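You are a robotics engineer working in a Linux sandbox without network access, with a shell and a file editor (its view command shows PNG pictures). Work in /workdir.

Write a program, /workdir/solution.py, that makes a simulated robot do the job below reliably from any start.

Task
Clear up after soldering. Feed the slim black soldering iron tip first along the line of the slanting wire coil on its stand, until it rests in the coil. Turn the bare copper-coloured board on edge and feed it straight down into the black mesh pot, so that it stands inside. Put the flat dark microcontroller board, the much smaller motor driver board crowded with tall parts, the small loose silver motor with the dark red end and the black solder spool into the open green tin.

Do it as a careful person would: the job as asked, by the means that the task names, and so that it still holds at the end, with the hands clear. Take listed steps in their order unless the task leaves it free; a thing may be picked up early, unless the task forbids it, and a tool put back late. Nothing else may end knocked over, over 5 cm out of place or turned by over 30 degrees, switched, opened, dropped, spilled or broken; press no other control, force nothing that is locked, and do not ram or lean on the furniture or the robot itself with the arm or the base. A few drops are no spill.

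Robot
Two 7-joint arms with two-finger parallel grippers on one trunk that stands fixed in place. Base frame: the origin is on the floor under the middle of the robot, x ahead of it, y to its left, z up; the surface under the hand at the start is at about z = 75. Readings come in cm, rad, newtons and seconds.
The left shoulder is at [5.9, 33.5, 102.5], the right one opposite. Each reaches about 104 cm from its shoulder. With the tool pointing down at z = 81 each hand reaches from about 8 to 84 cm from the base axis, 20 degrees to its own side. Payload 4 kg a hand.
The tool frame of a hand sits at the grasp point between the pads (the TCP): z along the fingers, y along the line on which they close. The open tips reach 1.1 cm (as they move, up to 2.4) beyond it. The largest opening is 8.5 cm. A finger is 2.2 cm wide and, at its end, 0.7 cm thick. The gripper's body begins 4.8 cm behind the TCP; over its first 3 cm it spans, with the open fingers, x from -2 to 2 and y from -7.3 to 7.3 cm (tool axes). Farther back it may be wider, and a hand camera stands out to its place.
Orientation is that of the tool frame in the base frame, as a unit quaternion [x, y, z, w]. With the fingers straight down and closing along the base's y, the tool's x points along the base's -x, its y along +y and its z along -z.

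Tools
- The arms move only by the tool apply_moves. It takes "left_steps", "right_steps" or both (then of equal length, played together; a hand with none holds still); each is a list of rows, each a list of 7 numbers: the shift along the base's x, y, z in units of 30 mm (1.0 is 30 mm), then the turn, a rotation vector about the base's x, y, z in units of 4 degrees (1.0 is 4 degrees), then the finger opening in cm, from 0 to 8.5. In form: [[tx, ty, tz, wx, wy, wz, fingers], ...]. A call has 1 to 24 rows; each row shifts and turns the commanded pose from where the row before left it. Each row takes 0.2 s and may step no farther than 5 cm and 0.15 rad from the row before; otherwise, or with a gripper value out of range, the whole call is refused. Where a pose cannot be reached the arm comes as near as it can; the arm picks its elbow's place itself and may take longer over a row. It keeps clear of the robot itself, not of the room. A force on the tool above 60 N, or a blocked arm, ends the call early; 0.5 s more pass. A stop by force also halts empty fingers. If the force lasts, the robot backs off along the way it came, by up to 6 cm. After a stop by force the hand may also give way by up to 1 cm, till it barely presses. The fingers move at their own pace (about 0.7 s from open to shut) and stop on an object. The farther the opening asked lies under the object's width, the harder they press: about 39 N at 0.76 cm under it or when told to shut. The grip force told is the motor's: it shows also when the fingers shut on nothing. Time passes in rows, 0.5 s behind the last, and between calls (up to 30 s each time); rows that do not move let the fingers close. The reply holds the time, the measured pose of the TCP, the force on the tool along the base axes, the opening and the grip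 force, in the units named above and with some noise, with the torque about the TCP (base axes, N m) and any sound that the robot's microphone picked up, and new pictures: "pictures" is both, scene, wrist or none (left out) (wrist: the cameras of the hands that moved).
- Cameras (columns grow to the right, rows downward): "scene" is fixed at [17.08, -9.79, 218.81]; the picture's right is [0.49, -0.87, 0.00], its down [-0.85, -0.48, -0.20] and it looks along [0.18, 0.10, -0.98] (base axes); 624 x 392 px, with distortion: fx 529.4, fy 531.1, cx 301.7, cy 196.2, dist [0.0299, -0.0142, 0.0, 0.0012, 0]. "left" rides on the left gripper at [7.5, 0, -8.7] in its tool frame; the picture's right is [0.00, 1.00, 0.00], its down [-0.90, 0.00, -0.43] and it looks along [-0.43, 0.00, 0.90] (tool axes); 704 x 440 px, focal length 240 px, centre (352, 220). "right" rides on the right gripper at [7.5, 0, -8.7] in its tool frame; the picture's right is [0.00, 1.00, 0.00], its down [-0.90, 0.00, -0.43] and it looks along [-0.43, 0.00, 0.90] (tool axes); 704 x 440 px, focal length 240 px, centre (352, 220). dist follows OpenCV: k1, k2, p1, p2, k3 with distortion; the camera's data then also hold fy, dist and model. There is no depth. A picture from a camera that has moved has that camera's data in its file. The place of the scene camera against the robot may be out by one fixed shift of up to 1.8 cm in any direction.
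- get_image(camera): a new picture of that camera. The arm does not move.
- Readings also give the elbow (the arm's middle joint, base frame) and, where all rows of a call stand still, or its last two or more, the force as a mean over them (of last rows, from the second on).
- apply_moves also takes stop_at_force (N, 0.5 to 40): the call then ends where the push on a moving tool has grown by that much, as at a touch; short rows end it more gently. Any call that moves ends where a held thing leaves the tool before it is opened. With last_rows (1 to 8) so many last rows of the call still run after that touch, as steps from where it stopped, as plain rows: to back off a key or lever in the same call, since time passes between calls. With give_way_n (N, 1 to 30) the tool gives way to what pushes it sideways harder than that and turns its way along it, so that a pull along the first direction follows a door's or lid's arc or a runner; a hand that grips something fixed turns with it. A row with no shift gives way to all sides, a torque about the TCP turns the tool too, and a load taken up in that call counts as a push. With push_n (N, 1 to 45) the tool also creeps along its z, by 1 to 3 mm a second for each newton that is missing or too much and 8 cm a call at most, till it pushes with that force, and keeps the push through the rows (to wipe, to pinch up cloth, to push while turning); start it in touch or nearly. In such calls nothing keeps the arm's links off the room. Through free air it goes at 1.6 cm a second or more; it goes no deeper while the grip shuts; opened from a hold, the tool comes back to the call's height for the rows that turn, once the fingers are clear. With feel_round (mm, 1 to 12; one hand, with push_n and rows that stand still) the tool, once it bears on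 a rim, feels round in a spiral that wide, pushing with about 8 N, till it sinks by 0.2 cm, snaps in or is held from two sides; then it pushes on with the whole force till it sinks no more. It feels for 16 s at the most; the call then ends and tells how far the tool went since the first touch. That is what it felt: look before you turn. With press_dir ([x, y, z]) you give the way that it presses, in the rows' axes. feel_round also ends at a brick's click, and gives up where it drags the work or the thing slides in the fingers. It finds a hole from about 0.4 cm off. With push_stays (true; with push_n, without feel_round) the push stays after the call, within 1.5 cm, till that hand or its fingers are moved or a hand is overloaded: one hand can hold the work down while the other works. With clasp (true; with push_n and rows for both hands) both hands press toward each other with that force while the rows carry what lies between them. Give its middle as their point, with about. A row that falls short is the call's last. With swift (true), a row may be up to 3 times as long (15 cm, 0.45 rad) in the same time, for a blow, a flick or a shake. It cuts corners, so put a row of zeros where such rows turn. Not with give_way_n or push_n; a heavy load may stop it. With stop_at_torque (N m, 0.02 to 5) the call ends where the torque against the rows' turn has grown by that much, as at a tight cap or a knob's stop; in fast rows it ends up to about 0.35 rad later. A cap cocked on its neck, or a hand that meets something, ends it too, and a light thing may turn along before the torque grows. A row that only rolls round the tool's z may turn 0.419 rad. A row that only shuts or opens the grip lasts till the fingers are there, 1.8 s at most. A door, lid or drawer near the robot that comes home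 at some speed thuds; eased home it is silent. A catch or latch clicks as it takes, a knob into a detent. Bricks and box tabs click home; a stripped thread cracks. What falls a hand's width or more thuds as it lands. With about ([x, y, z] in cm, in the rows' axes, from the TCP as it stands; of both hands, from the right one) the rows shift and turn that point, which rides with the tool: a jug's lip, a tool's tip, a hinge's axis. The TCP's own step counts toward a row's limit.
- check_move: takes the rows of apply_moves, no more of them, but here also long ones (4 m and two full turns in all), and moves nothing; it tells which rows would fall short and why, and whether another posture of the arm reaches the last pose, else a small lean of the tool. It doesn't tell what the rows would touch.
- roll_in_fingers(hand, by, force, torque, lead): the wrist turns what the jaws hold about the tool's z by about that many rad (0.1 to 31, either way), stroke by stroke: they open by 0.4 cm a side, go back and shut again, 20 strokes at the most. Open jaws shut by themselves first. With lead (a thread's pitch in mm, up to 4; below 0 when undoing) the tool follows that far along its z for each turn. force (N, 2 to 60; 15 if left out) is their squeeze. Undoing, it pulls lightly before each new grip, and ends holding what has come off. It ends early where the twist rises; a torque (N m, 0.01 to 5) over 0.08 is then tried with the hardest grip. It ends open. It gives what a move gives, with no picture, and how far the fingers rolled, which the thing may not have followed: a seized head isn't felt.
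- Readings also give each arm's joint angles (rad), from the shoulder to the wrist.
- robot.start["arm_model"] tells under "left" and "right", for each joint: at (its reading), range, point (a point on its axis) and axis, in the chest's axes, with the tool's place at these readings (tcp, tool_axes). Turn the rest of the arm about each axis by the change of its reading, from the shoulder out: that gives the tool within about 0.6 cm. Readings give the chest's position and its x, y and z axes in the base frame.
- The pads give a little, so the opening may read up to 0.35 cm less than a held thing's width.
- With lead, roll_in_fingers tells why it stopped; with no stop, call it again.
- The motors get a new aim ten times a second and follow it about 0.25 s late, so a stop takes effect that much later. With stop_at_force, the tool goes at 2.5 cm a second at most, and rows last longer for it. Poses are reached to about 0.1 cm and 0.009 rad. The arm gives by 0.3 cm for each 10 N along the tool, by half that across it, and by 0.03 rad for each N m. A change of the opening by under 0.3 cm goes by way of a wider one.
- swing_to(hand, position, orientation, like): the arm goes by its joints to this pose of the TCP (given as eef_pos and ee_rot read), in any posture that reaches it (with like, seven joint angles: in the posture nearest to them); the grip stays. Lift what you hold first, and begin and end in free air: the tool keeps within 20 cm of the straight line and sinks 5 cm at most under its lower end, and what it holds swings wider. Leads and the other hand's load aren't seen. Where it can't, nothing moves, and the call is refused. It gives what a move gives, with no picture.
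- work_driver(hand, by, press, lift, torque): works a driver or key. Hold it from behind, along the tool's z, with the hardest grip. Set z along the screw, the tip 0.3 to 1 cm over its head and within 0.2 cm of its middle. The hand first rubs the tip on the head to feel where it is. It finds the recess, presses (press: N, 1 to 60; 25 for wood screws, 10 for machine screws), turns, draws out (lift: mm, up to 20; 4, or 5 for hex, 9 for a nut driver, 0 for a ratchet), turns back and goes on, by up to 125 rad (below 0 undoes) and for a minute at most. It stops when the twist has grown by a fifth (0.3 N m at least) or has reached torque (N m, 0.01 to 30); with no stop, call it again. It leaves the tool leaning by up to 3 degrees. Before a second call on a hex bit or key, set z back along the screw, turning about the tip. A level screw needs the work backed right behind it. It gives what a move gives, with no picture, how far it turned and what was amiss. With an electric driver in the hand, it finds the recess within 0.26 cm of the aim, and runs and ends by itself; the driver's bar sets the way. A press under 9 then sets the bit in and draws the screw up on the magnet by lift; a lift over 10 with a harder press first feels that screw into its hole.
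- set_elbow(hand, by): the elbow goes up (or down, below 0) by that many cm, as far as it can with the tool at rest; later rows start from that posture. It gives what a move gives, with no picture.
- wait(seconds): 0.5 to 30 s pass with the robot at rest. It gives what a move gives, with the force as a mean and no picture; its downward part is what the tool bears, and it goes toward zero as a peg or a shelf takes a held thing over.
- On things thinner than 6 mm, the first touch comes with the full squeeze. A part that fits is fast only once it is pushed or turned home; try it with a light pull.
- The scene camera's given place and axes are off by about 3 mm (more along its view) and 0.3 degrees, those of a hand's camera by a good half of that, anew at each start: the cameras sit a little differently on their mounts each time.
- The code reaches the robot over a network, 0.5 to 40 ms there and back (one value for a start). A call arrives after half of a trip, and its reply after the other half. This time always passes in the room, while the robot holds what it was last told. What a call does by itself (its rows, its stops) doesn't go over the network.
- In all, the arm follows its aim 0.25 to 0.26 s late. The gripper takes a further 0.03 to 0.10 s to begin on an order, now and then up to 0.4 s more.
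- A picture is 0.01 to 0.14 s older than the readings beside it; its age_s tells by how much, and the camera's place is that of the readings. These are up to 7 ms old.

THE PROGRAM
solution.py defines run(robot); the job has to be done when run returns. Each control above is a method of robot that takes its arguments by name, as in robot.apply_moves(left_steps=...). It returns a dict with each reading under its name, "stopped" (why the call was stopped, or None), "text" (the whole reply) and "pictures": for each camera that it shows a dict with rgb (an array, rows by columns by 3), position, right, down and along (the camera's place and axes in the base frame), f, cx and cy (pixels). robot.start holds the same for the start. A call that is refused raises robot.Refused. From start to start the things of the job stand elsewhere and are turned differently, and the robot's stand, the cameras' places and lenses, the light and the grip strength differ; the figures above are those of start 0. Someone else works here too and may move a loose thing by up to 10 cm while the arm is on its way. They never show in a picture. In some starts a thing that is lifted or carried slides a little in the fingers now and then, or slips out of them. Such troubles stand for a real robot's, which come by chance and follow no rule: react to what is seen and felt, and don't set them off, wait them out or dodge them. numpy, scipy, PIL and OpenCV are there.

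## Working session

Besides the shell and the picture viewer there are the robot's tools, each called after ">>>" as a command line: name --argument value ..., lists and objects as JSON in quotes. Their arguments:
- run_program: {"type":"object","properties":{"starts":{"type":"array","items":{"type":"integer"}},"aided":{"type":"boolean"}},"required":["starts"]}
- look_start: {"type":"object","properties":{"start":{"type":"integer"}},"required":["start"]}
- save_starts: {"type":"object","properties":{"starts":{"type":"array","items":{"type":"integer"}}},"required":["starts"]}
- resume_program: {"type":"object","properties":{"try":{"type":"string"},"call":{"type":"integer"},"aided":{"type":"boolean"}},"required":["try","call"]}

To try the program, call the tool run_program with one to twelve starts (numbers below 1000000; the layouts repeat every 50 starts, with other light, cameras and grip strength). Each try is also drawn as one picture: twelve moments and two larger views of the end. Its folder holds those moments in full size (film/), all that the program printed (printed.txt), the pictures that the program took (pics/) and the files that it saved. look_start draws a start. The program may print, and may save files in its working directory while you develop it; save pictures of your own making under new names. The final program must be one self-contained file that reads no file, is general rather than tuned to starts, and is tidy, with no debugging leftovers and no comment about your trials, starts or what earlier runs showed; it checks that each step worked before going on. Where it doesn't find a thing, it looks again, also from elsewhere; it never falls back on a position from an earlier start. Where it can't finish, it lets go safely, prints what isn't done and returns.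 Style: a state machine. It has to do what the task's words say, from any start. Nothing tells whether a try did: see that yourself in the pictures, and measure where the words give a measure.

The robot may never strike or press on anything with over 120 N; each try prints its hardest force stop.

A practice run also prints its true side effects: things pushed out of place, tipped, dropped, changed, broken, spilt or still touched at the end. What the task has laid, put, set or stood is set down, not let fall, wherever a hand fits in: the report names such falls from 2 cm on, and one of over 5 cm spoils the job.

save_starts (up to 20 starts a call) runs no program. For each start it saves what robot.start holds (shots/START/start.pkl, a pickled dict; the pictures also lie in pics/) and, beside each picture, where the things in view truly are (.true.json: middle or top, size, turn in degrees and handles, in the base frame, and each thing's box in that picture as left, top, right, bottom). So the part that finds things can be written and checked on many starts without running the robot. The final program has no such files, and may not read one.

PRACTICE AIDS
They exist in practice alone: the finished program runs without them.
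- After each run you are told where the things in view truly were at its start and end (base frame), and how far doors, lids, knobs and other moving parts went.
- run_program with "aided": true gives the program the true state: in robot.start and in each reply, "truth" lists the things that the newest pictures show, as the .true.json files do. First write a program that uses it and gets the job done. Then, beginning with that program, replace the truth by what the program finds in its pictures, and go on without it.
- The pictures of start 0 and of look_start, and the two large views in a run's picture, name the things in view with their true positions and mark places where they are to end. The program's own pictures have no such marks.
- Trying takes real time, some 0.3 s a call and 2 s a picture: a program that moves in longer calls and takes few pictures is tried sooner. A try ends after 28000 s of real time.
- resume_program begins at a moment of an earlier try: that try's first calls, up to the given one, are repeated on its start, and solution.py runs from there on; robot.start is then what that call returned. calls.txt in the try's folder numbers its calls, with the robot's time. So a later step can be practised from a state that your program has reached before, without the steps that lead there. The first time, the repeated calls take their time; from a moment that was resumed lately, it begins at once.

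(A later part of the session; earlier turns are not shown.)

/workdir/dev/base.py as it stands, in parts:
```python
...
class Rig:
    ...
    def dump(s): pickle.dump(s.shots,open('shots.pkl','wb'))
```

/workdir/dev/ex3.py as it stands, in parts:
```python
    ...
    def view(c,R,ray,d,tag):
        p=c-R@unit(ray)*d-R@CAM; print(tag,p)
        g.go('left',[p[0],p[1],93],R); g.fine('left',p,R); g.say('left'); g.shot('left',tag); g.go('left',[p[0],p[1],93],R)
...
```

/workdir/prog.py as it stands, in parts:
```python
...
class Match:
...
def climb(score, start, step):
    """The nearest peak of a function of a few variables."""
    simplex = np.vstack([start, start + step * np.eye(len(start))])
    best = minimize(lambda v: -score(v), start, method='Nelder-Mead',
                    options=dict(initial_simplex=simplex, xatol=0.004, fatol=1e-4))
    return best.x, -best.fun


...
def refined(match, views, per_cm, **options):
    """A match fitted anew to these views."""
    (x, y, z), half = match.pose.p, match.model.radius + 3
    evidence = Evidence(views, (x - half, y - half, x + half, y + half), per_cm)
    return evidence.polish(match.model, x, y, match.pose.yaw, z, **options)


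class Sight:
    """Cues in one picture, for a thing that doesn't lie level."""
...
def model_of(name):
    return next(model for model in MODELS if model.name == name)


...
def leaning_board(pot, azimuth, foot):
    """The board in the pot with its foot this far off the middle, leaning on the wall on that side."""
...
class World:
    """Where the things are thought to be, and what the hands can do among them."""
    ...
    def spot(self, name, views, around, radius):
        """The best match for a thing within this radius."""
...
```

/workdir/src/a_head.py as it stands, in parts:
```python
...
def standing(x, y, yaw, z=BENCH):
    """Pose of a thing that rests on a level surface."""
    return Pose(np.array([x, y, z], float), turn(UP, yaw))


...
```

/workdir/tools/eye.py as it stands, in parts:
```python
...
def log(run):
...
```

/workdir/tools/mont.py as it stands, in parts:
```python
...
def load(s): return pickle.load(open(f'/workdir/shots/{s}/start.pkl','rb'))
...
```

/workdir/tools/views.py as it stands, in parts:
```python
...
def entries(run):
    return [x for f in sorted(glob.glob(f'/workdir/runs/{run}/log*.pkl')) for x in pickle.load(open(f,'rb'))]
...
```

>>> run_program --starts '[470,455,457,460,464,466,469,476,482,486]' --aided true

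```text
start 470: the program ran to its end; ended at 480 s after 355 calls; force stops 0; side effects: none; picture: runs/054_start470/film.png
truly, at the start (base frame, cm): cordless soldering iron middle [48.8, -13.8, 75.6], turned -90.0 degrees; iron stand coil top [67.0, -11.0, 76.2], turned -90.0 degrees; copper perfboard middle [65.3, -41.7, 75.1], turned 125.0 degrees; pen pot top [61.6, -52.4, 75.4], turned 5.0 degrees; microcontroller board middle [48.8, -5.0, 75.7], turned -9.0 degrees; battery tin top [57.0, 14.6, 75.4], turned -4.0 degrees; motor driver board middle [60.0, -6.0, 76.4], turned 60.0 degrees; small brushed motor middle [65.6, 31.9, 76.2], turned 79.0 degrees; solder spool middle [59.5, 39.7, 76.7], turned 105.0 degrees; iron stand middle [67.0, -13.0, 78.2], turned -90.0 degrees; battery tin middle [57.0, 14.6, 77.5], turned -4.0 degrees; data cable middle [77.6, -21.2, 75.3]; pen pot middle [61.6, -52.4, 79.9], turned 5.0 degrees
truly, at the end (base frame, cm): cordless soldering iron middle [67.0, -13.9, 81.1], turned 18.0 degrees; iron stand coil top [67.0, -10.2, 76.2], turned -89.0 degrees; copper perfboard middle [61.6, -54.1, 78.6], turned -180.0 degrees; pen pot top [61.6, -52.4, 75.4], turned 5.0 degrees; microcontroller board middle [61.2, 14.7, 76.1], turned 86.0 degrees; battery tin top [57.0, 14.6, 75.4], turned -4.0 degrees; motor driver board middle [56.0, 10.4, 76.8], turned -3.0 degrees; small brushed motor middle [55.3, 18.4, 76.5], turned -4.0 degrees; solder spool middle [51.9, 14.9, 77.1], turned -178.0 degrees; pen pot middle [61.6, -52.4, 79.9], turned 5.0 degrees; anticlockwise propeller middle [73.9, 53.5, 98.0], turned -90.0 degrees; iron power switch middle [66.2, -16.0, 83.2], slid to 0.0 (shut 0.0, open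 0.6); battery tin middle [57.0, 14.6, 77.5], turned -4.0 degrees
truly, parts that move: transmitter power switch slides from 0 (shut) to 8 (open) mm: 0 at the start, 0 to 0 on the way, 0 at the end; front left motor turns from 0 (shut) to 360 (open) degrees: 0 at the start, 0 to 0 on the way, 0 at the end; roll trim slider slides from -8 (shut) to 8 (open) mm: -0 at the start, -0 to -0 on the way, -0 at the end; pitch stick turns from 0 (shut) to 24 (open) degrees: 0 at the start, 0 to 0 on the way, 0 at the end; sprung minus contact slides from 0 (shut) to 5 (open) mm: -0 at the start, -0 to -0 on the way, -0 at the end; iron power switch slides from 0 (shut) to 6 (open) mm: 0 at the start, 0 to 0 on the way, 0 at the end; test button slides from 0 (shut) to 3 (open) mm: -0 at the start, -0 to -0 on the way, -0 at the end; kitchen scale tare button slides from 0 (shut) to 2 (open) mm: -0 at the start, -0 to -0 on the way, -0 at the end
setbacks {'controller': 1} done 6 cpu 39

start 455: the program ran to its end; ended at 457 s after 336 calls; force stops 0; side effects: none; picture: runs/054_start455/film.png
truly, at the start (base frame, cm): cordless soldering iron middle [43.8, -8.8, 75.6], turned -90.0 degrees; iron stand coil top [62.0, -6.0, 76.2], turned -90.0 degrees; copper perfboard middle [43.5, -37.1, 75.1], turned -178.0 degrees; pen pot top [51.7, -27.7, 75.4], turned -87.0 degrees; microcontroller board middle [43.7, -2.7, 75.7], turned 57.0 degrees; battery tin top [55.9, 18.0, 75.4], turned 165.0 degrees; motor driver board middle [55.5, 0.6, 76.4], turned -29.0 degrees; small brushed motor middle [47.0, 39.8, 76.2], turned 64.0 degrees; solder spool middle [53.8, 36.9, 76.7], turned -91.0 degrees; pen pot middle [51.7, -27.7, 79.9], turned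 -87.0 degrees; battery tin middle [55.9, 18.0, 77.5], turned 165.0 degrees; iron stand middle [62.0, -8.0, 78.2], turned -90.0 degrees; data cable middle [72.6, -16.2, 75.3]; usb plug middle [77.3, -11.2, 75.4], turned 17.0 degrees
truly, at the end (base frame, cm): cordless soldering iron middle [61.9, -9.1, 81.1], turned 18.0 degrees; iron stand coil top [61.9, -5.4, 76.2], turned -90.0 degrees; copper perfboard middle [58.4, -23.7, 75.1], turned 175.0 degrees; pen pot top [51.7, -27.7, 75.4], turned -87.0 degrees; microcontroller board middle [60.0, 16.9, 76.1], turned 76.0 degrees; battery tin top [55.9, 18.0, 75.4], turned 165.0 degrees; motor driver board middle [56.2, 22.4, 76.8], turned 164.0 degrees; small brushed motor middle [52.6, 15.8, 76.5], turned -15.0 degrees; solder spool middle [50.6, 20.0, 77.1], turned -111.0 degrees; pen pot middle [51.7, -27.7, 79.9], turned -87.0 degrees; anticlockwise propeller middle [68.9, 58.5, 98.0], turned -90.0 degrees; battery tin middle [55.9, 18.0, 77.5], turned 165.0 degrees; iron power switch middle [61.1, -11.2, 83.3], slid to 0.0 (shut 0.0, open 0.6); earphone splitter middle [71.6, 32.4, 75.3], turned 165.0 degrees
truly, parts that move: front left motor turns from 0 (shut) to 360 (open) degrees: 0 at the start, 0 to 0 on the way, 0 at the end; front right motor turns from 0 (shut) to 360 (open) degrees: -0 at the start, -0 to -0 on the way, -0 at the end; transmitter power switch slides from 0 (shut) to 8 (open) mm: 0 at the start, 0 to 0 on the way, 0 at the end; roll trim slider slides from -8 (shut) to 8 (open) mm: -0 at the start, -0 to -0 on the way, -0 at the end; pitch stick turns from 0 (shut) to 24 (open) degrees: 0 at the start, 0 to 0 on the way, 0 at the end; roll gimbal turns from 0 (shut) to 24 (open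) degrees: -0 at the start, -0 to -0 on the way, -0 at the end; kitchen scale tare button slides from 0 (shut) to 2 (open) mm: -0 at the start, -0 to -0 on the way, -0 at the end; sprung minus contact slides from 0 (shut) to 5 (open) mm: -0 at the start, -0 to -0 on the way, -0 at the end
setbacks {'board': 1, 'controller': 1} done 6 cpu 46

start 457: the program ran to its end; ended at 535 s after 381 calls; force stops 0; side effects: none; picture: runs/054_start457/film.png
truly, at the start (base frame, cm): cordless soldering iron middle [48.8, -8.8, 75.6], turned -90.0 degrees; iron stand coil top [67.0, -6.0, 76.2], turned -90.0 degrees; copper perfboard middle [55.2, -18.1, 75.1], turned -83.0 degrees; pen pot top [55.7, -51.5, 75.4], turned 97.0 degrees; microcontroller board middle [74.1, 12.6, 75.7], turned 167.0 degrees; battery tin top [55.5, 19.6, 75.4], turned 160.0 degrees; motor driver board middle [64.9, -2.2, 76.4], turned -177.0 degrees; small brushed motor middle [65.7, 45.1, 76.2], turned 68.0 degrees; solder spool middle [57.9, 39.2, 76.7], turned 63.0 degrees; battery tin middle [55.5, 19.6, 77.5], turned 160.0 degrees; iron stand middle [67.0, -8.0, 78.2], turned -90.0 degrees; earphone splitter middle [76.6, 32.4, 75.3], turned 165.0 degrees; anticlockwise propeller middle [73.9, 58.5, 98.0], turned -90.0 degrees; front left motor middle [73.9, 58.5, 94.8], turned to 0.0 degrees (shut 0.0, open 360.0)
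truly, at the end (base frame, cm): cordless soldering iron middle [66.7, -8.8, 81.1], turned 14.0 degrees; iron stand coil top [66.9, -5.0, 76.2], turned -93.0 degrees; copper perfboard middle [55.7, -53.2, 78.6], turned 179.0 degrees; pen pot top [55.7, -51.5, 75.4], turned 97.0 degrees; microcontroller board middle [59.0, 19.7, 76.1], turned -154.0 degrees; battery tin top [55.5, 19.6, 75.4], turned 160.0 degrees; motor driver board middle [53.5, 16.3, 76.8], turned 158.0 degrees; small brushed motor middle [55.0, 24.8, 76.5], turned -19.0 degrees; solder spool middle [50.6, 21.3, 77.1], turned 48.0 degrees; pen pot middle [55.7, -51.5, 79.9], turned 97.0 degrees; anticlockwise propeller middle [73.9, 58.5, 98.0], turned -90.0 degrees; battery tin middle [55.5, 19.6, 77.5], turned 160.0 degrees
truly, parts that move: front left motor turns from 0 (shut) to 360 (open) degrees: 0 at the start, 0 to 0 on the way, 0 at the end; transmitter power switch slides from 0 (shut) to 8 (open) mm: 0 at the start, 0 to 0 on the way, 0 at the end; yaw trim slider slides from -8 (shut) to 8 (open) mm: -0 at the start, -0 to -0 on the way, -0 at the end; roll trim slider slides from -8 (shut) to 8 (open) mm: -0 at the start, -0 to -0 on the way, -0 at the end; pitch stick turns from 0 (shut) to 24 (open) degrees: 0 at the start, 0 to 0 on the way, 0 at the end; kitchen scale tare button slides from 0 (shut) to 2 (open) mm: -0 at the start, -0 to -0 on the way, -0 at the end; sprung minus contact slides from 0 (shut) to 5 (open) mm: -0 at the start, -0 to -0 on the way, -0 at the end; iron power switch slides from 0 (shut) to 6 (open) mm: 0 at the start, 0 to 0 on the way, 0 at the end
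setbacks {'iron': 1} done 6 cpu 40

start 460: the program ran to its end; ended at 483 s after 352 calls; force stops 0; side effects: none; picture: runs/054_start460/film.png
truly, at the start (base frame, cm): cordless soldering iron middle [43.8, -8.8, 75.6], turned -90.0 degrees; iron stand coil top [62.0, -6.0, 76.2], turned -90.0 degrees; copper perfboard middle [44.4, -20.7, 75.1], turned 170.0 degrees; pen pot top [61.3, -21.0, 75.4], turned 33.0 degrees; microcontroller board middle [42.9, -3.7, 75.7], turned -96.0 degrees; battery tin top [53.6, 13.7, 75.4], turned 88.0 degrees; motor driver board middle [42.8, 20.8, 76.4], turned -103.0 degrees; small brushed motor middle [51.4, 51.9, 76.2], turned 58.0 degrees; solder spool middle [44.8, 53.4, 76.7], turned 161.0 degrees; anticlockwise propeller middle [68.9, 58.5, 98.0], turned -90.0 degrees; front left motor middle [68.9, 58.5, 94.8], turned to 0.0 degrees (shut 0.0, open 360.0); battery tin middle [53.6, 13.7, 77.5], turned 88.0 degrees; earphone splitter middle [71.6, 32.4, 75.3], turned 165.0 degrees; iron stand middle [62.0, -8.0, 78.2], turned -90.0 degrees; pen pot middle [61.3, -21.0, 79.9], turned 33.0 degrees; clockwise propeller middle [89.1, 33.4, 98.0], turned -90.0 degrees
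truly, at the end (base frame, cm): cordless soldering iron middle [62.0, -8.9, 81.1], turned -19.0 degrees; iron stand coil top [62.1, -5.2, 76.2], turned -91.0 degrees; copper perfboard middle [61.4, -22.7, 78.6], turned -179.0 degrees; pen pot top [61.3, -21.0, 75.4], turned 33.0 degrees; microcontroller board middle [53.0, 9.6, 76.1], turned 178.0 degrees; battery tin top [53.6, 13.7, 75.4], turned 88.0 degrees; motor driver board middle [57.5, 14.5, 76.8], turned -91.0 degrees; small brushed motor middle [50.2, 16.7, 76.5], turned -92.0 degrees; solder spool middle [54.2, 19.3, 77.1], turned 71.0 degrees; anticlockwise propeller middle [68.9, 58.5, 98.0], turned -90.0 degrees; front left motor middle [68.9, 58.5, 94.8], turned to 0.0 degrees (shut 0.0, open 360.0); pen pot middle [61.3, -21.0, 79.9], turned 33.0 degrees; battery tin middle [53.6, 13.7, 77.5], turned 88.0 degrees; iron power switch middle [61.2, -10.4, 83.7], slid to 0.0 (shut 0.0, open 0.6)
truly, parts that move: front left motor turns from 0 (shut) to 360 (open) degrees: 0 at the start, 0 to 0 on the way, 0 at the end; pitch stick turns from 0 (shut) to 24 (open) degrees: 0 at the start, 0 to 0 on the way, 0 at the end; front right motor turns from 0 (shut) to 360 (open) degrees: -0 at the start, -0 to -0 on the way, -0 at the end; transmitter power switch slides from 0 (shut) to 8 (open) mm: 0 at the start, 0 to 0 on the way, 0 at the end; roll trim slider slides from -8 (shut) to 8 (open) mm: -0 at the start, -0 to -0 on the way, -0 at the end; kitchen scale tare button slides from 0 (shut) to 2 (open) mm: -0 at the start, -0 to -0 on the way, -0 at the end; sprung minus contact slides from 0 (shut) to 5 (open) mm: -0 at the start, -0 to -0 on the way, -0 at the end; iron power switch slides from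 0 (shut) to 6 (open) mm: 0 at the start, 0 to 0 on the way, 0 at the end
setbacks {'iron': 1} done 6 cpu 40

start 464: the program ran to its end; ended at 435 s after 329 calls; force stops 0; side effects: none; picture: runs/054_start464/film.png
truly, at the start (base frame, cm): cordless soldering iron middle [48.8, -8.8, 75.6], turned -90.0 degrees; iron stand coil top [67.0, -6.0, 76.2], turned -90.0 degrees; copper perfboard middle [63.3, -16.7, 75.1], turned -32.0 degrees; pen pot top [56.4, -28.0, 75.4], turned -171.0 degrees; microcontroller board middle [50.2, 3.8, 75.7], turned -100.0 degrees; battery tin top [57.4, 21.8, 75.4], turned -124.0 degrees; motor driver board middle [61.2, 2.6, 76.4], turned -139.0 degrees; small brushed motor middle [58.9, 51.7, 76.2], turned -107.0 degrees; solder spool middle [51.4, 46.5, 76.7], turned -42.0 degrees; battery tin middle [57.4, 21.8, 77.5], turned -124.0 degrees; pen pot middle [56.4, -28.0, 79.9], turned -171.0 degrees; iron stand middle [67.0, -8.0, 78.2], turned -90.0 degrees; anticlockwise propeller middle [73.9, 58.5, 98.0], turned -90.0 degrees; front left motor middle [73.9, 58.5, 94.8], turned to 0.0 degrees (shut 0.0, open 360.0)
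truly, at the end (base frame, cm): cordless soldering iron middle [67.0, -9.0, 81.1], turned 18.0 degrees; iron stand coil top [67.0, -5.2, 76.2], turned -90.0 degrees; copper perfboard middle [56.4, -29.8, 78.6], turned 180.0 degrees; pen pot top [56.4, -28.0, 75.4], turned -171.0 degrees; microcontroller board middle [55.1, 18.1, 76.1], turned -34.0 degrees; battery tin top [57.4, 21.8, 75.4], turned -124.0 degrees; motor driver board middle [54.3, 24.8, 76.8], turned -132.0 degrees; small brushed motor middle [61.5, 22.2, 76.5], turned -124.0 degrees; solder spool middle [60.4, 26.3, 77.1], turned 12.0 degrees; pen pot middle [56.4, -28.0, 79.9], turned -171.0 degrees; anticlockwise propeller middle [73.9, 58.5, 98.0], turned -90.0 degrees; front left motor middle [73.9, 58.5, 94.8], turned to 0.0 degrees (shut 0.0, open 360.0); battery tin middle [57.4, 21.8, 77.5], turned -124.0 degrees
truly, parts that move: front left motor turns from 0 (shut) to 360 (open) degrees: 0 at the start, 0 to 0 on the way, 0 at the end; front right motor turns from 0 (shut) to 360 (open) degrees: -0 at the start, -0 to -0 on the way, -0 at the end; transmitter power switch slides from 0 (shut) to 8 (open) mm: 0 at the start, 0 to 0 on the way, 0 at the end; roll trim slider slides from -8 (shut) to 8 (open) mm: -0 at the start, -0 to -0 on the way, -0 at the end; pitch stick turns from 0 (shut) to 24 (open) degrees: 0 at the start, 0 to 0 on the way, 0 at the end; sprung minus contact slides from 0 (shut) to 5 (open) mm: -0 at the start, -0 to -0 on the way, -0 at the end; kitchen scale tare button slides from 0 (shut) to 2 (open) mm: -0 at the start, -0 to -0 on the way, -0 at the end; iron power switch slides from 0 (shut) to 6 (open) mm: 0 at the start, 0 to 0 on the way, 0 at the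 end
setbacks {} done 6 cpu 36

start 466: the program ran to its end; ended at 427 s after 318 calls; force stops 0; side effects: none; picture: runs/054_start466/film.png
truly, at the start (base frame, cm): cordless soldering iron middle [38.8, -3.8, 75.6], turned -90.0 degrees; iron stand coil top [57.0, -1.0, 76.2], turned -90.0 degrees; copper perfboard middle [39.6, -13.2, 75.1], turned 167.0 degrees; pen pot top [47.0, -24.4, 75.4], turned -124.0 degrees; microcontroller board middle [45.6, 9.2, 75.7], turned -118.0 degrees; battery tin top [43.1, 26.3, 75.4], turned -44.0 degrees; motor driver board middle [57.3, 8.3, 76.4], turned -5.0 degrees; small brushed motor middle [57.2, 24.1, 76.2], turned -127.0 degrees; solder spool middle [55.0, 44.7, 76.7], turned 68.0 degrees; anticlockwise propeller middle [63.9, 63.5, 98.0], turned -90.0 degrees; front left motor middle [63.9, 63.5, 94.8], turned to 0.0 degrees (shut 0.0, open 360.0); pen pot middle [47.0, -24.4, 79.9], turned -124.0 degrees; battery tin middle [43.1, 26.3, 77.5], turned -44.0 degrees; iron stand middle [57.0, -3.0, 78.2], turned -90.0 degrees; iron power switch middle [35.8, -3.0, 75.3], slid to 0.0 (shut 0.0, open 0.6); clockwise propeller middle [84.1, 38.4, 98.0], turned -90.0 degrees
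truly, at the end (base frame, cm): cordless soldering iron middle [56.9, -3.9, 81.1], turned 16.0 degrees; iron stand coil top [56.9, -0.2, 76.2], turned -90.0 degrees; copper perfboard middle [47.2, -26.1, 78.7], turned -180.0 degrees; pen pot top [47.0, -24.4, 75.4], turned -124.0 degrees; microcontroller board middle [46.2, 23.3, 76.1], turned -135.0 degrees; battery tin top [43.1, 26.3, 75.4], turned -44.0 degrees; motor driver board middle [45.7, 30.1, 76.8], turned 135.0 degrees; small brushed motor middle [39.6, 24.8, 76.5], turned 136.0 degrees; solder spool middle [39.4, 30.0, 77.1], turned 29.0 degrees; pen pot middle [47.0, -24.4, 79.9], turned -124.0 degrees; anticlockwise propeller middle [63.9, 63.5, 98.0], turned -90.0 degrees; battery tin middle [43.1, 26.3, 77.5], turned -44.0 degrees; bench brush middle [70.0, -41.0, 76.4], turned -80.0 degrees
truly, parts that move: front left motor turns from 0 (shut) to 360 (open) degrees: 0 at the start, 0 to 0 on the way, 0 at the end; iron power switch slides from 0 (shut) to 6 (open) mm: 0 at the start, 0 to 0 on the way, 0 at the end; transmitter power switch slides from 0 (shut) to 8 (open) mm: 0 at the start, 0 to 0 on the way, 0 at the end; front right motor turns from 0 (shut) to 360 (open) degrees: -0 at the start, -0 to -0 on the way, -0 at the end; yaw trim slider slides from -8 (shut) to 8 (open) mm: -0 at the start, -0 to -0 on the way, -0 at the end; roll trim slider slides from -8 (shut) to 8 (open) mm: -0 at the start, -0 to -0 on the way, -0 at the end; pitch stick turns from 0 (shut) to 24 (open) degrees: 0 at the start, 0 to 0 on the way, 0 at the end; throttle stick turns from -24 (shut) to 24 (open) degrees: -24 at the start, -24 to -24 on the way, -24 at the end
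setbacks {} done 6 cpu 39

start 469: the program ran to its end; ended at 464 s after 342 calls; force stops 0; side effects: none; picture: runs/054_start469/film.png
truly, at the start (base frame, cm): cordless soldering iron middle [48.8, -13.8, 75.6], turned -90.0 degrees; iron stand coil top [67.0, -11.0, 76.2], turned -90.0 degrees; copper perfboard middle [51.5, -39.5, 75.1], turned -27.0 degrees; pen pot top [51.1, -25.4, 75.4], turned -92.0 degrees; microcontroller board middle [47.9, 1.7, 75.7], turned -94.0 degrees; battery tin top [64.3, 12.5, 75.4], turned -77.0 degrees; motor driver board middle [59.6, -13.2, 76.4], turned -43.0 degrees; small brushed motor middle [46.3, 40.2, 76.2], turned -159.0 degrees; solder spool middle [57.9, 40.0, 76.7], turned -30.0 degrees; pen pot middle [51.1, -25.4, 79.9], turned -92.0 degrees; battery tin middle [64.3, 12.5, 77.5], turned -77.0 degrees; anticlockwise propeller middle [73.9, 53.5, 98.0], turned -90.0 degrees; iron stand middle [67.0, -13.0, 78.2], turned -90.0 degrees
truly, at the end (base frame, cm): cordless soldering iron middle [67.0, -14.1, 81.1], turned 17.0 degrees; iron stand coil top [67.0, -10.4, 76.2], turned -90.0 degrees; copper perfboard middle [51.3, -27.0, 78.6], turned -180.0 degrees; pen pot top [51.1, -25.4, 75.4], turned -92.0 degrees; microcontroller board middle [65.3, 8.6, 76.1], turned -167.0 degrees; battery tin top [64.3, 12.5, 75.4], turned -77.0 degrees; motor driver board middle [67.5, 14.2, 76.9], turned 19.0 degrees; small brushed motor middle [60.0, 13.8, 76.5], turned -77.0 degrees; solder spool middle [63.2, 17.5, 77.1], turned -23.0 degrees; pen pot middle [51.1, -25.4, 79.9], turned -92.0 degrees; anticlockwise propeller middle [73.9, 53.5, 98.0], turned -90.0 degrees; iron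 power switch middle [66.2, -16.2, 83.3], slid to 0.0 (shut 0.0, open 0.6)
truly, parts that move: front left motor turns from 0 (shut) to 360 (open) degrees: 0 at the start, 0 to 0 on the way, 0 at the end; transmitter power switch slides from 0 (shut) to 8 (open) mm: 0 at the start, 0 to 0 on the way, 0 at the end; roll trim slider slides from -8 (shut) to 8 (open) mm: -0 at the start, -0 to -0 on the way, -0 at the end; pitch stick turns from 0 (shut) to 24 (open) degrees: 0 at the start, 0 to 0 on the way, 0 at the end; sprung minus contact slides from 0 (shut) to 5 (open) mm: -0 at the start, -0 to -0 on the way, -0 at the end; iron power switch slides from 0 (shut) to 6 (open) mm: 0 at the start, 0 to 0 on the way, 0 at the end; bind button slides from 0 (shut) to 2 (open) mm: -0 at the start, -0 to -0 on the way, -0 at the end; yaw trim slider slides from -8 (shut) to 8 (open) mm: -0 at the start, -0 to -0 on the way, -0 at the end
setbacks {} done 6 cpu 45

start 476: the program ran to its end; ended at 416 s after 302 calls; force stops 0; side effects: none; picture: runs/054_start476/film.png
truly, at the start (base frame, cm): cordless soldering iron middle [48.8, -8.8, 75.6], turned -90.0 degrees; iron stand coil top [67.0, -6.0, 76.2], turned -90.0 degrees; copper perfboard middle [47.7, -17.5, 75.1], turned 149.0 degrees; pen pot top [54.9, -46.2, 75.4], turned 37.0 degrees; microcontroller board middle [53.0, -0.6, 75.7], turned 77.0 degrees; battery tin top [55.6, 20.6, 75.4], turned 29.0 degrees; motor driver board middle [74.5, 13.8, 76.4], turned -80.0 degrees; small brushed motor middle [49.2, 52.7, 76.2], turned -70.0 degrees; solder spool middle [49.2, 34.8, 76.7], turned 175.0 degrees; battery tin middle [55.6, 20.6, 77.5], turned 29.0 degrees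; iron stand middle [67.0, -8.0, 78.2], turned -90.0 degrees; anticlockwise propeller middle [73.9, 58.5, 98.0], turned -90.0 degrees; earphone splitter middle [76.6, 32.4, 75.3], turned 165.0 degrees; pen pot middle [54.9, -46.2, 79.9], turned 37.0 degrees
truly, at the end (base frame, cm): cordless soldering iron middle [67.0, -9.0, 81.1], turned 18.0 degrees; iron stand coil top [67.0, -5.2, 76.2], turned -89.0 degrees; copper perfboard middle [54.9, -48.0, 78.6], turned -180.0 degrees; pen pot top [54.9, -46.2, 75.4], turned 37.0 degrees; microcontroller board middle [52.4, 18.7, 76.1], turned 119.0 degrees; battery tin top [55.6, 20.6, 75.4], turned 29.0 degrees; motor driver board middle [58.4, 17.1, 76.8], turned -150.0 degrees; small brushed motor middle [56.3, 23.6, 76.5], turned -16.0 degrees; solder spool middle [60.5, 23.4, 77.1], turned -159.0 degrees; pen pot middle [54.9, -46.2, 79.9], turned 37.0 degrees; anticlockwise propeller middle [73.9, 58.5, 98.0], turned -90.0 degrees; battery tin middle [55.6, 20.6, 77.5], turned 29.0 degrees
truly, parts that move: transmitter power switch slides from 0 (shut) to 8 (open) mm: 0 at the start, 0 to 0 on the way, 0 at the end; front left motor turns from 0 (shut) to 360 (open) degrees: 0 at the start, 0 to 0 on the way, 0 at the end; roll trim slider slides from -8 (shut) to 8 (open) mm: -0 at the start, -0 to -0 on the way, -0 at the end; pitch stick turns from 0 (shut) to 24 (open) degrees: 0 at the start, 0 to 0 on the way, 0 at the end; sprung minus contact slides from 0 (shut) to 5 (open) mm: -0 at the start, -0 to -0 on the way, -0 at the end; kitchen scale tare button slides from 0 (shut) to 2 (open) mm: -0 at the start, -0 to -0 on the way, -0 at the end; iron power switch slides from 0 (shut) to 6 (open)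 mm: 0 at the start, 0 to 0 on the way, 0 at the end
setbacks {} done 6 cpu 36

start 482: the program ran to its end; ended at 619 s after 449 calls; force stops 0; side effects: none; picture: runs/054_start482/film.png
truly, at the start (base frame, cm): cordless soldering iron middle [38.8, -3.8, 75.6], turned -90.0 degrees; iron stand coil top [57.0, -1.0, 76.2], turned -90.0 degrees; copper perfboard middle [38.6, -35.7, 75.1], turned -93.0 degrees; pen pot top [52.4, -31.1, 75.4], turned 79.0 degrees; microcontroller board middle [50.9, -12.1, 75.7], turned 133.0 degrees; battery tin top [45.4, 34.3, 75.4], turned 140.0 degrees; motor driver board middle [44.4, 8.4, 76.4], turned 27.0 degrees; small brushed motor middle [37.7, 20.4, 76.2], turned -71.0 degrees; solder spool middle [52.2, 52.1, 76.7], turned -98.0 degrees; pen pot middle [52.4, -31.1, 79.9], turned 79.0 degrees; battery tin middle [45.4, 34.3, 77.5], turned 140.0 degrees; iron stand middle [57.0, -3.0, 78.2], turned -90.0 degrees; earphone splitter middle [66.6, 37.4, 75.3], turned 165.0 degrees; data cable middle [67.6, -11.2, 75.3]; transmitter power switch middle [74.6, 18.9, 81.0], slid to 0.0 (shut 0.0, open 0.8); iron power switch middle [35.8, -3.0, 75.3], slid to 0.0 (shut 0.0, open 0.6)
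truly, at the end (base frame, cm): cordless soldering iron middle [57.0, -4.0, 81.1], turned 18.0 degrees; iron stand coil top [57.0, -0.2, 76.2], turned -90.0 degrees; copper perfboard middle [52.3, -33.2, 78.6], turned -179.0 degrees; pen pot top [52.4, -31.3, 75.4], turned 78.0 degrees; microcontroller board middle [48.5, 31.5, 76.1], turned -129.0 degrees; battery tin top [45.4, 34.3, 75.4], turned 140.0 degrees; motor driver board middle [47.5, 37.8, 76.8], turned 139.0 degrees; small brushed motor middle [41.7, 32.9, 76.5], turned -40.0 degrees; solder spool middle [41.2, 37.9, 77.1], turned -72.0 degrees; battery tin middle [45.4, 34.3, 77.5], turned 140.0 degrees; pen pot middle [52.4, -31.3, 79.9], turned 78.0 degrees; bench brush middle [70.0, -41.0, 76.4], turned -80.0 degrees
truly, parts that move: transmitter power switch slides from 0 (shut) to 8 (open) mm: 0 at the start, 0 to 0 on the way, 0 at the end; iron power switch slides from 0 (shut) to 6 (open) mm: 0 at the start, 0 to 0 on the way, 0 at the end; front left motor turns from 0 (shut) to 360 (open) degrees: 0 at the start, 0 to 0 on the way, 0 at the end; pitch stick turns from 0 (shut) to 24 (open) degrees: 0 at the start, 0 to 0 on the way, 0 at the end; throttle stick turns from -24 (shut) to 24 (open) degrees: -24 at the start, -24 to -24 on the way, -24 at the end; front right motor turns from 0 (shut) to 360 (open) degrees: -0 at the start, -0 to -0 on the way, -0 at the end; roll gimbal turns from 0 (shut) to 24 (open) degrees: -0 at the start, -0 to -0 on the way, -0 at the end; sprung minus contact slides from 0 (shut) to 5 (open) mm: -0 at the start, -0 to -0 on the way, -0 at the end
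setbacks {'board': 2} done 6 cpu 46

start 486: the program ran to its end; ended at 493 s after 370 calls; force stops 0; side effects: none; picture: runs/054_start486/film.png
truly, at the start (base frame, cm): cordless soldering iron middle [48.8, -3.8, 75.6], turned -90.0 degrees; iron stand coil top [67.0, -1.0, 76.2], turned -90.0 degrees; copper perfboard middle [51.9, -39.0, 75.1], turned -7.0 degrees; pen pot top [59.3, -50.6, 75.4], turned -128.0 degrees; microcontroller board middle [53.8, 7.8, 75.7], turned 90.0 degrees; battery tin top [57.0, 27.3, 75.4], turned 9.0 degrees; motor driver board middle [64.8, 12.9, 76.4], turned 177.0 degrees; small brushed motor middle [52.0, 42.6, 76.2], turned -163.0 degrees; solder spool middle [55.4, 57.9, 76.7], turned -161.0 degrees; battery tin middle [57.0, 27.3, 77.5], turned 9.0 degrees; iron stand middle [67.0, -3.0, 78.2], turned -90.0 degrees; earphone splitter middle [76.6, 37.4, 75.3], turned 165.0 degrees
truly, at the end (base frame, cm): cordless soldering iron middle [66.9, -4.0, 81.1], turned 17.0 degrees; iron stand coil top [66.9, -0.2, 76.2], turned -90.0 degrees; copper perfboard middle [59.5, -52.4, 78.7], turned 0.0 degrees; pen pot top [59.3, -50.6, 75.4], turned -128.0 degrees; microcontroller board middle [53.3, 26.3, 76.1], turned 99.0 degrees; battery tin top [57.0, 27.3, 75.4], turned 9.0 degrees; motor driver board middle [57.2, 31.3, 76.8], turned -170.0 degrees; small brushed motor middle [60.5, 24.0, 76.5], turned -171.0 degrees; solder spool middle [62.3, 28.1, 77.1], turned 97.0 degrees; pen pot middle [59.3, -50.6, 79.9], turned -128.0 degrees; battery tin middle [57.0, 27.3, 77.5], turned 9.0 degrees; anticlockwise propeller middle [73.9, 63.5, 98.0], turned -90.0 degrees
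truly, parts that move: front left motor turns from 0 (shut) to 360 (open) degrees: 0 at the start, 0 to 0 on the way, 0 at the end; transmitter power switch slides from 0 (shut) to 8 (open) mm: 0 at the start, 0 to 0 on the way, 0 at the end; roll trim slider slides from -8 (shut) to 8 (open) mm: -0 at the start, -0 to -0 on the way, -0 at the end; pitch stick turns from 0 (shut) to 24 (open) degrees: 0 at the start, 0 to 0 on the way, 0 at the end; sprung minus contact slides from 0 (shut) to 5 (open) mm: -0 at the start, -0 to -0 on the way, -0 at the end; kitchen scale tare button slides from 0 (shut) to 2 (open) mm: -0 at the start, -0 to -0 on the way, -0 at the end; iron power switch slides from 0 (shut) to 6 (open) mm: 0 at the start, 0 to 0 on the way, 0 at the end; test button slides from 0 (shut) to 3 (open) mm: -0 at the start, -0 to -0 on the way, -0 at the end
setbacks {'board': 1} done 6 cpu 39
```

```bash
cd /workdir; grep -A14 "feed_board" runs/054_start455/log.txt | grep -v fingers | cut -c1-170; echo; grep -E "^\[|lean|^board|left the" runs/054_start482/log.txt | sed -n 6,36p | cut -c1-150; for r in 457 460 486; do grep -E "^(board|iron|controller|driver|motor|spool|survey):" runs/054_start$r/log.txt | cut -c1-120; done; sed -n 288,345p src/c_vision.py; python3 - <<'E'
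from tools.views import *
print([(e['n'],e['tag']) for e in entries('054_start455') if e['tag'] in('find_lost','check_board')])
E
ls /tmp/*.py | head -50
```

```text
[165] feed_board board/board t=227.1 cpu=28
   [170] HELD board off [ 5.56 -3.26 15.54] -89.9 w 0.0 z 90.6
   [170] 237.9 right stopped in row 16 (right hand): the held thing left the tool p[52.81, -27.01, 95.08] F[0.2, -0.3, 0.1] w0.0
   SOUND , [0.0, -0.0002, 1.0]] heard: thud stopped in row 16 (right hand): the held thing left the
[171] recover board/board t=239.1 cpu=28
[171] find_lost board/board t=239.1 cpu=28
   [180] spot r2.5 v3 pot#2 0.64 seen 0.99 [ 51.63 -27.64  75.  ] -1 err [-0.07  0.06] -0.4
   [180] lean True False
[180] check_board board/board t=247.2 cpu=29
   [189] spot r2.5 v3 pot#2 0.60 seen 0.99 [ 51.74 -27.91  75.  ] 0 err [ 0.04 -0.21] 0.1
   [189] lean True False
[189] take_part controller/controller t=257.9 cpu=29
   [194] spot r2.5 v1 controller#5 0.74 seen 0.97 [43.68 -2.73 75.  ] 57 err [-0.02 -0.03] 0.3
   [197] spot r2.5 v1 controller#5 0.66 seen 0.96 [43.72 -2.68 75.  ] 57 err [0.02 0.02] -0.4

[143] move_aside board/board t=184.4 cpu=25
[168] take_board board/board t=217.1 cpu=26
[187] hand_over board/board t=241.8 cpu=26
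[199] feed_board board/board t=263.8 cpu=26
   [209] 280.9 right stopped in row 12 (right hand): the held thing left the tool p[52.45, -31.43, 88.8] F[-0.1, 0.9, 0.0] w0.01
board: the board left the fingers
[210] recover board/board t=282.0 cpu=27
[211] find_lost board/board t=284.0 cpu=27
   [220] lean True True
[220] check_board board/board t=292.1 cpu=28
   [229] lean True True
board: the board has slid down in the pot
[229] recover board/board t=302.6 cpu=28
[230] take_pot board/board t=304.6 cpu=28
[252] tip_pot board/board t=330.8 cpu=29
[257] return_pot board/board t=347.6 cpu=30
[264] find_lost board/board t=362.6 cpu=32
   [274] lean False False
[287] take_board board/board t=389.8 cpu=33
[305] hand_over board/board t=412.1 cpu=34
[316] feed_board board/board t=427.7 cpu=34
[330] check_board board/board t=456.5 cpu=35
   [339] lean True False
[339] take_part controller/controller t=465.0 cpu=35
[355] place_part controller/controller t=486.8 cpu=36
[364] check_part controller/controller t=507.8 cpu=38
[367] take_part driver/driver t=509.1 cpu=38
[382] place_part driver/driver t=526.3 cpu=39
[390] check_part driver/driver t=545.8 cpu=41
[393] take_part motor/motor t=547.1 cpu=41
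[404] place_part motor/motor t=560.0 cpu=42
iron: the iron does not go into the coil
iron: the fingers missed the iron
board: the board left the fingers
class Sight:
    """Cues in one picture, for a thing that doesn't lie level."""

    def __init__(self, view, point):
        self.view = view
        per_cm = view.K[0, 0] / view.pose.local(point)[2]
        self.cues = cue_maps(view.image, view.past_fingers, per_cm) | {'seen': np.float32(view.past_fingers)}

    def values(self, marks, pose):
        values = []
        for mark in marks:
            points = np.column_stack([mark.points, np.full(len(mark.points), mark.z)])
            pixels = self.view.project(pose.apply(points))

            def at(cue):
                return ndimage.map_coordinates(self.cues[cue], pixels.T[::-1], order=1)

            value = at(mark.cue)
            if mark.normals is not None:
                along = np.column_stack([-np.sin(mark.normals), np.cos(mark.normals), 0 * mark.normals])
                du, dv = (self.view.project(pose.apply(points + 0.05 * along)) - pixels).T
                double = 2 * np.arctan2(du, -dv)
                value = value * np.cos(double) + at('edge45') * np.sin(double)
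            seen = at('seen')
            values.append(value @ seen / max(seen.sum(), 0.2 * len(seen)))
        return values

    def score(self, marks, pose):
        return float(combine(marks, self.values(marks, pose)))

    def facing(self, pose):
        """The pose of the iron or its coil, rolled about its line until the marks face the camera."""
        middle = pose.apply(SHOULDER * UP)
        y = unit(np.cross(self.view.pose.p - middle, pose.R[:, 0]))
        R = np.column_stack([pose.R[:, 0], y, np.cross(pose.R[:, 0], y)])
        return Pose(middle - R @ (SHOULDER * UP), R)

    def shift(self, marks, pose):
        """The level shift from this pose at which the marks show best, and how well they do."""
        def score(v):
            return self.score(marks, pose.shifted([*v, 0])) * ramp(np.hypot(*v), 1.8, 1.2)

        best, top = climb(score, np.array(max(itertools.product(np.linspace(-0.8, 0.8, 9), repeat=2), key=score)), 0.1)
        return np.array([*best, 0]), top


def stereo_points(views, top=104.0):
    """Points on whatever rises from the bench, where neighbouring views agree on its height."""
    shrink = np.array([[0.5, 0, -0.25], [0, 0.5, -0.25], [0, 0, 1]])
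    small = [cv2.resize(v.image.mean(axis=2)[:236], None, fx=0.5, fy=0.5, interpolation=cv2.INTER_AREA) for v in views]
    size = small[0].shape[::-1]

    def local(x):
        return cv2.blur(x, (5, 5))

    points = []
    for view, image in zip(views, small):
        near = np.argsort([np.linalg.norm(v.pose.p - view.pose.p) for v in views])[1:6]
[(174, 'find_lost'), (177, 'find_lost'), (180, 'find_lost'), (183, 'check_board'), (186, 'check_board'), (189, 'check_board'), (210, 'find_lost'), (212, 'find_lost'), (214, 'find_lost'), (217, 'find_lost'), (220, 'find_lost')]
/tmp/a.py
/tmp/b1.py
/tmp/b2.py
/tmp/b2_copper.py
/tmp/b2_red.py
/tmp/b3.py
/tmp/d1.py
/tmp/d2.py
/tmp/e.py
/tmp/e1.py
/tmp/e2.py
/tmp/e3.py
/tmp/e4.py
/tmp/e5.py
/tmp/e6.py
/tmp/e7.py
/tmp/p1.py
/tmp/q.py
/tmp/rt.py
/tmp/s1.py
/tmp/s2.py
/tmp/s3.py
/tmp/t.py
/tmp/t1.py
/tmp/t2.py
/tmp/t3.py
/tmp/t4.py
/tmp/t5.py
/tmp/t6.py
/tmp/t7.py
/tmp/x1.py
/tmp/x2.py
/tmp/x3.py
/tmp/z_force.py
```

```bash
cd /workdir; python3 -m tools.pp 054_start455:174,177,180 054_start482:220; cat > /tmp/x4.py <<'E'
# all pot checks: score, lean, truth
from tools.views import *
import sys,os,itertools
runs=sorted(r for r in os.listdir('runs') if r[:3]>='042' and glob.glob(f'runs/{r}/log00.pkl'))[int(sys.argv[1])::2]
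import re
out=[]
for r in runs:
    L=open(f'runs/{r}/log.txt').read(); ns=[int(x) for x in re.findall(r'\[(\d+)\] lean',L)]
    if not ns: continue
    E=entries(r)
    for n in ns:
        es=[e for e in E if e['n']<=n][-3:]
        if len(es)<3 or es[0]['n']<n-12: continue
        T=es[-1]['truth']
        if 'pen pot' not in T: continue
        out.append((r,n,es,T['copper perfboard'],T['pen pot']))
pickle.dump(out,open(f'/tmp/pots{sys.argv[1]}.pkl','wb')); print(len(out))
E
(python3 /tmp/x4.py 0 > /tmp/o0 2>&1 &  python3 /tmp/x4.py 1 > /tmp/o1 2>&1; wait); cat /tmp/o0 /tmp/o1 | cut -c1-150 | head -20
```

```text
51
61
```

View /workdir/v/pp.png

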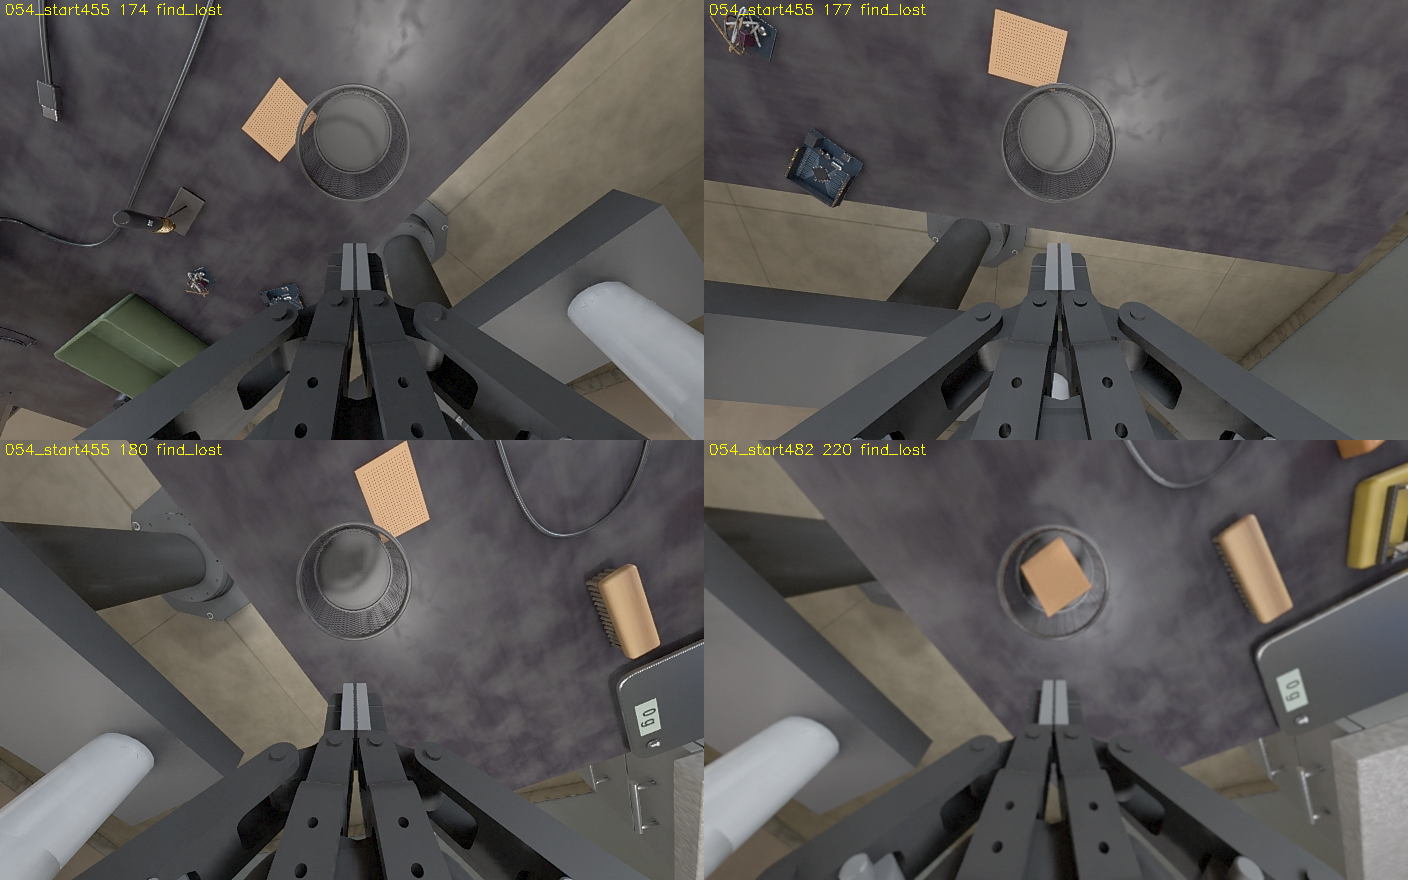

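```bash
cd /workdir; cat > /tmp/x5.py <<'E'
from tools.views import *
import sys,itertools
R=[]
for r,n,es,B,P in pickle.load(open(f'/tmp/pots{sys.argv[1]}.pkl','rb')):
    views=[view(e) for e in es]
    w=S.World(); w.things['pot']=S.refined(S.Match(S.model_of('pot'),S.standing(*P['centre'][:2],0),1),views,14); pot=w.things['pot'].pose
    sights=[S.Sight(v,pot.p+4*S.UP) for v in views]
    def each(v): return [s.score(S.SHADED_BOARD_MARKS,S.leaning_board(pot,20*v[0],v[1])) for s in sights]
    def score(v): return np.mean(each(v))
    best,top=S.climb(score,np.array(max(itertools.product(np.arange(0,18,0.75),np.arange(-2.7,2.7,0.6)),key=score)),0.2)
    lean=np.degrees(np.arccos(S.leaning_board(pot,20*best[0],best[1]).R[2,1]))
    m=w.spot('board',views,pot.p,12)
    print(f"{B['centre'][2]} {top:.2f} {np.round(each(best),2)} lean {lean:.0f} beside {m and round(m.score,2)} {m and round(m.seen,2)} d {np.linalg.norm(np.subtract(B['centre'],P['centre'])[:2]):.1f} {r} {n}",flush=True)
E
(python3 /tmp/x5.py 0 > /tmp/o0 2>&1 &  python3 /tmp/x5.py 1 > /tmp/o1 2>&1; wait); cat /tmp/o0 /tmp/o1 | grep -v "^78" | sort | cut -c1-150 | head -40; echo; cat /tmp/o0 /tmp/o1 | grep "^78" | sort -k2 | head -8;  cat /tmp/o0 /tmp/o1 | grep "^7[78]" | sed 's/.*beside//' | grep -v None | sort -r | head -5
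```

```text
75.1 0.02 [0.02 0.02 0.02] lean 56 beside 0.04 0.99 d 33.8 052_start425 306
75.1 0.02 [0.02 0.02 0.02] lean 56 beside 0.05 0.94 d 31.5 052_start402 283
75.1 0.02 [0.02 0.02 0.02] lean 56 beside 0.05 0.95 d 31.5 052_start402 274
75.1 0.02 [0.02 0.02 0.02] lean 56 beside 0.46 0.99 d 37.0 052_start411 259
75.1 0.02 [0.02 0.02 0.02] lean 56 beside 0.47 0.98 d 39.1 052_start429 271
75.1 0.02 [0.02 0.02 0.02] lean 56 beside 0.48 0.98 d 17.9 051_start354 201
75.1 0.02 [0.02 0.02 0.02] lean 56 beside 0.97 0.98 d 11.1 053_start470 243
75.1 0.02 [0.02 0.02 0.02] lean 56 beside 0.98 0.98 d 14.0 054_start482 274
75.1 0.02 [0.02 0.02 0.02] lean 56 beside 0.98 0.99 d 10.4 052_start424 296
75.1 0.02 [0.02 0.02 0.02] lean 56 beside 0.98 0.99 d 11.3 052_start437 265
75.1 0.12 [0.21 0.06 0.09] lean 0 beside 0.99 0.89 d 7.8 054_start455 189
75.1 0.60 [0.63 0.66 0.5 ] lean 0 beside 0.99 0.89 d 7.8 054_start455 180
77.4 1.00 [1. 1. 1.] lean 53 beside 0.05 0.76 d 0.0 050_start352 151
77.4 1.00 [1. 1. 1.] lean 53 beside 0.05 0.91 d 0.0 052_start402 226
77.4 1.00 [1. 1. 1.] lean 53 beside 0.05 0.98 d 0.0 054_start482 220
77.4 1.00 [1. 1. 1.] lean 54 beside 0.05 0.98 d 0.0 054_start482 229
77.4 1.00 [1. 1. 1.] lean 55 beside 0.05 0.92 d 0.0 052_start424 248
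77.4 1.00 [1. 1. 1.] lean 57 beside 0.04 0.99 d 0.0 052_start425 256
77.4 1.00 [1. 1. 1.] lean 57 beside 0.05 0.89 d 0.0 050_start365 147
77.4 1.00 [1. 1. 1.] lean 57 beside 0.09 0.98 d 0.0 050_start360 148
77.4 1.00 [1. 1. 1.] lean 57 beside 0.47 0.98 d 0.0 052_start429 220
77.5 1.00 [1. 1. 1.] lean 53 beside 0.05 0.82 d 0.0 049_start251 193
77.5 1.00 [1. 1. 1.] lean 53 beside 0.46 0.99 d 0.0 052_start411 214
77.5 1.00 [1. 1. 1.] lean 56 beside 0.05 0.82 d 0.0 049_start251 184
77.5 1.00 [1. 1. 1.] lean 56 beside 0.08 0.98 d 0.0 050_start357 162
77.5 1.00 [1. 1. 1.] lean 56 beside 0.08 0.99 d 0.0 045_start237 219
77.5 1.00 [1. 1. 1.] lean 56 beside 0.08 0.99 d 0.0 052_start437 218
77.5 1.00 [1. 1. 1.] lean 57 beside 0.05 0.82 d 0.0 050_start351 191
77.5 1.00 [1. 1. 1.] lean 57 beside 0.05 0.99 d 0.0 050_start358 151
77.5 1.00 [1. 1. 1.] lean 57 beside 0.08 0.99 d 0.0 045_start237 210
77.6 0.99 [1.   1.   0.98] lean 57 beside 0.05 0.9 d 0.0 050_start364 183
77.6 1.00 [1. 1. 1.] lean 53 beside 0.05 0.94 d 0.0 050_start354 151

78.7 0.22 [0.11 0.19 0.35] lean 22 beside 0.05 0.99 d 0.4 052_start430 175
78.7 0.66 [0.76 0.69 0.54] lean 16 beside 0.08 0.99 d 1.5 052_start437 400
78.7 0.68 [0.57 0.7  0.77] lean 14 beside 0.46 0.99 d 1.6 045_start211 222
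78.7 0.73 [0.63 0.75 0.81] lean 15 beside 0.06 0.99 d 1.6 042_start126 286
78.7 0.74 [0.62 0.76 0.83] lean 13 beside 0.05 0.99 d 1.8 054_start486 258
78.7 0.75 [0.65 0.76 0.84] lean 14 beside 0.04 0.82 d 1.7 049_start270 218
78.7 0.75 [0.65 0.77 0.83] lean 15 beside 0.05 0.97 d 1.7 044_start154 270
78.7 0.76 [0.67 0.77 0.84] lean 14 beside 0.39 0.98 d 1.7 043_start133 439
 0.48 0.98 d 1.8 045_start222 187
 0.47 0.99 d 1.8 042_start122 188
 0.47 0.99 d 1.7 052_start411 322
 0.47 0.98 d 1.8 052_start429 341
 0.47 0.98 d 0.0 052_start429 220
```

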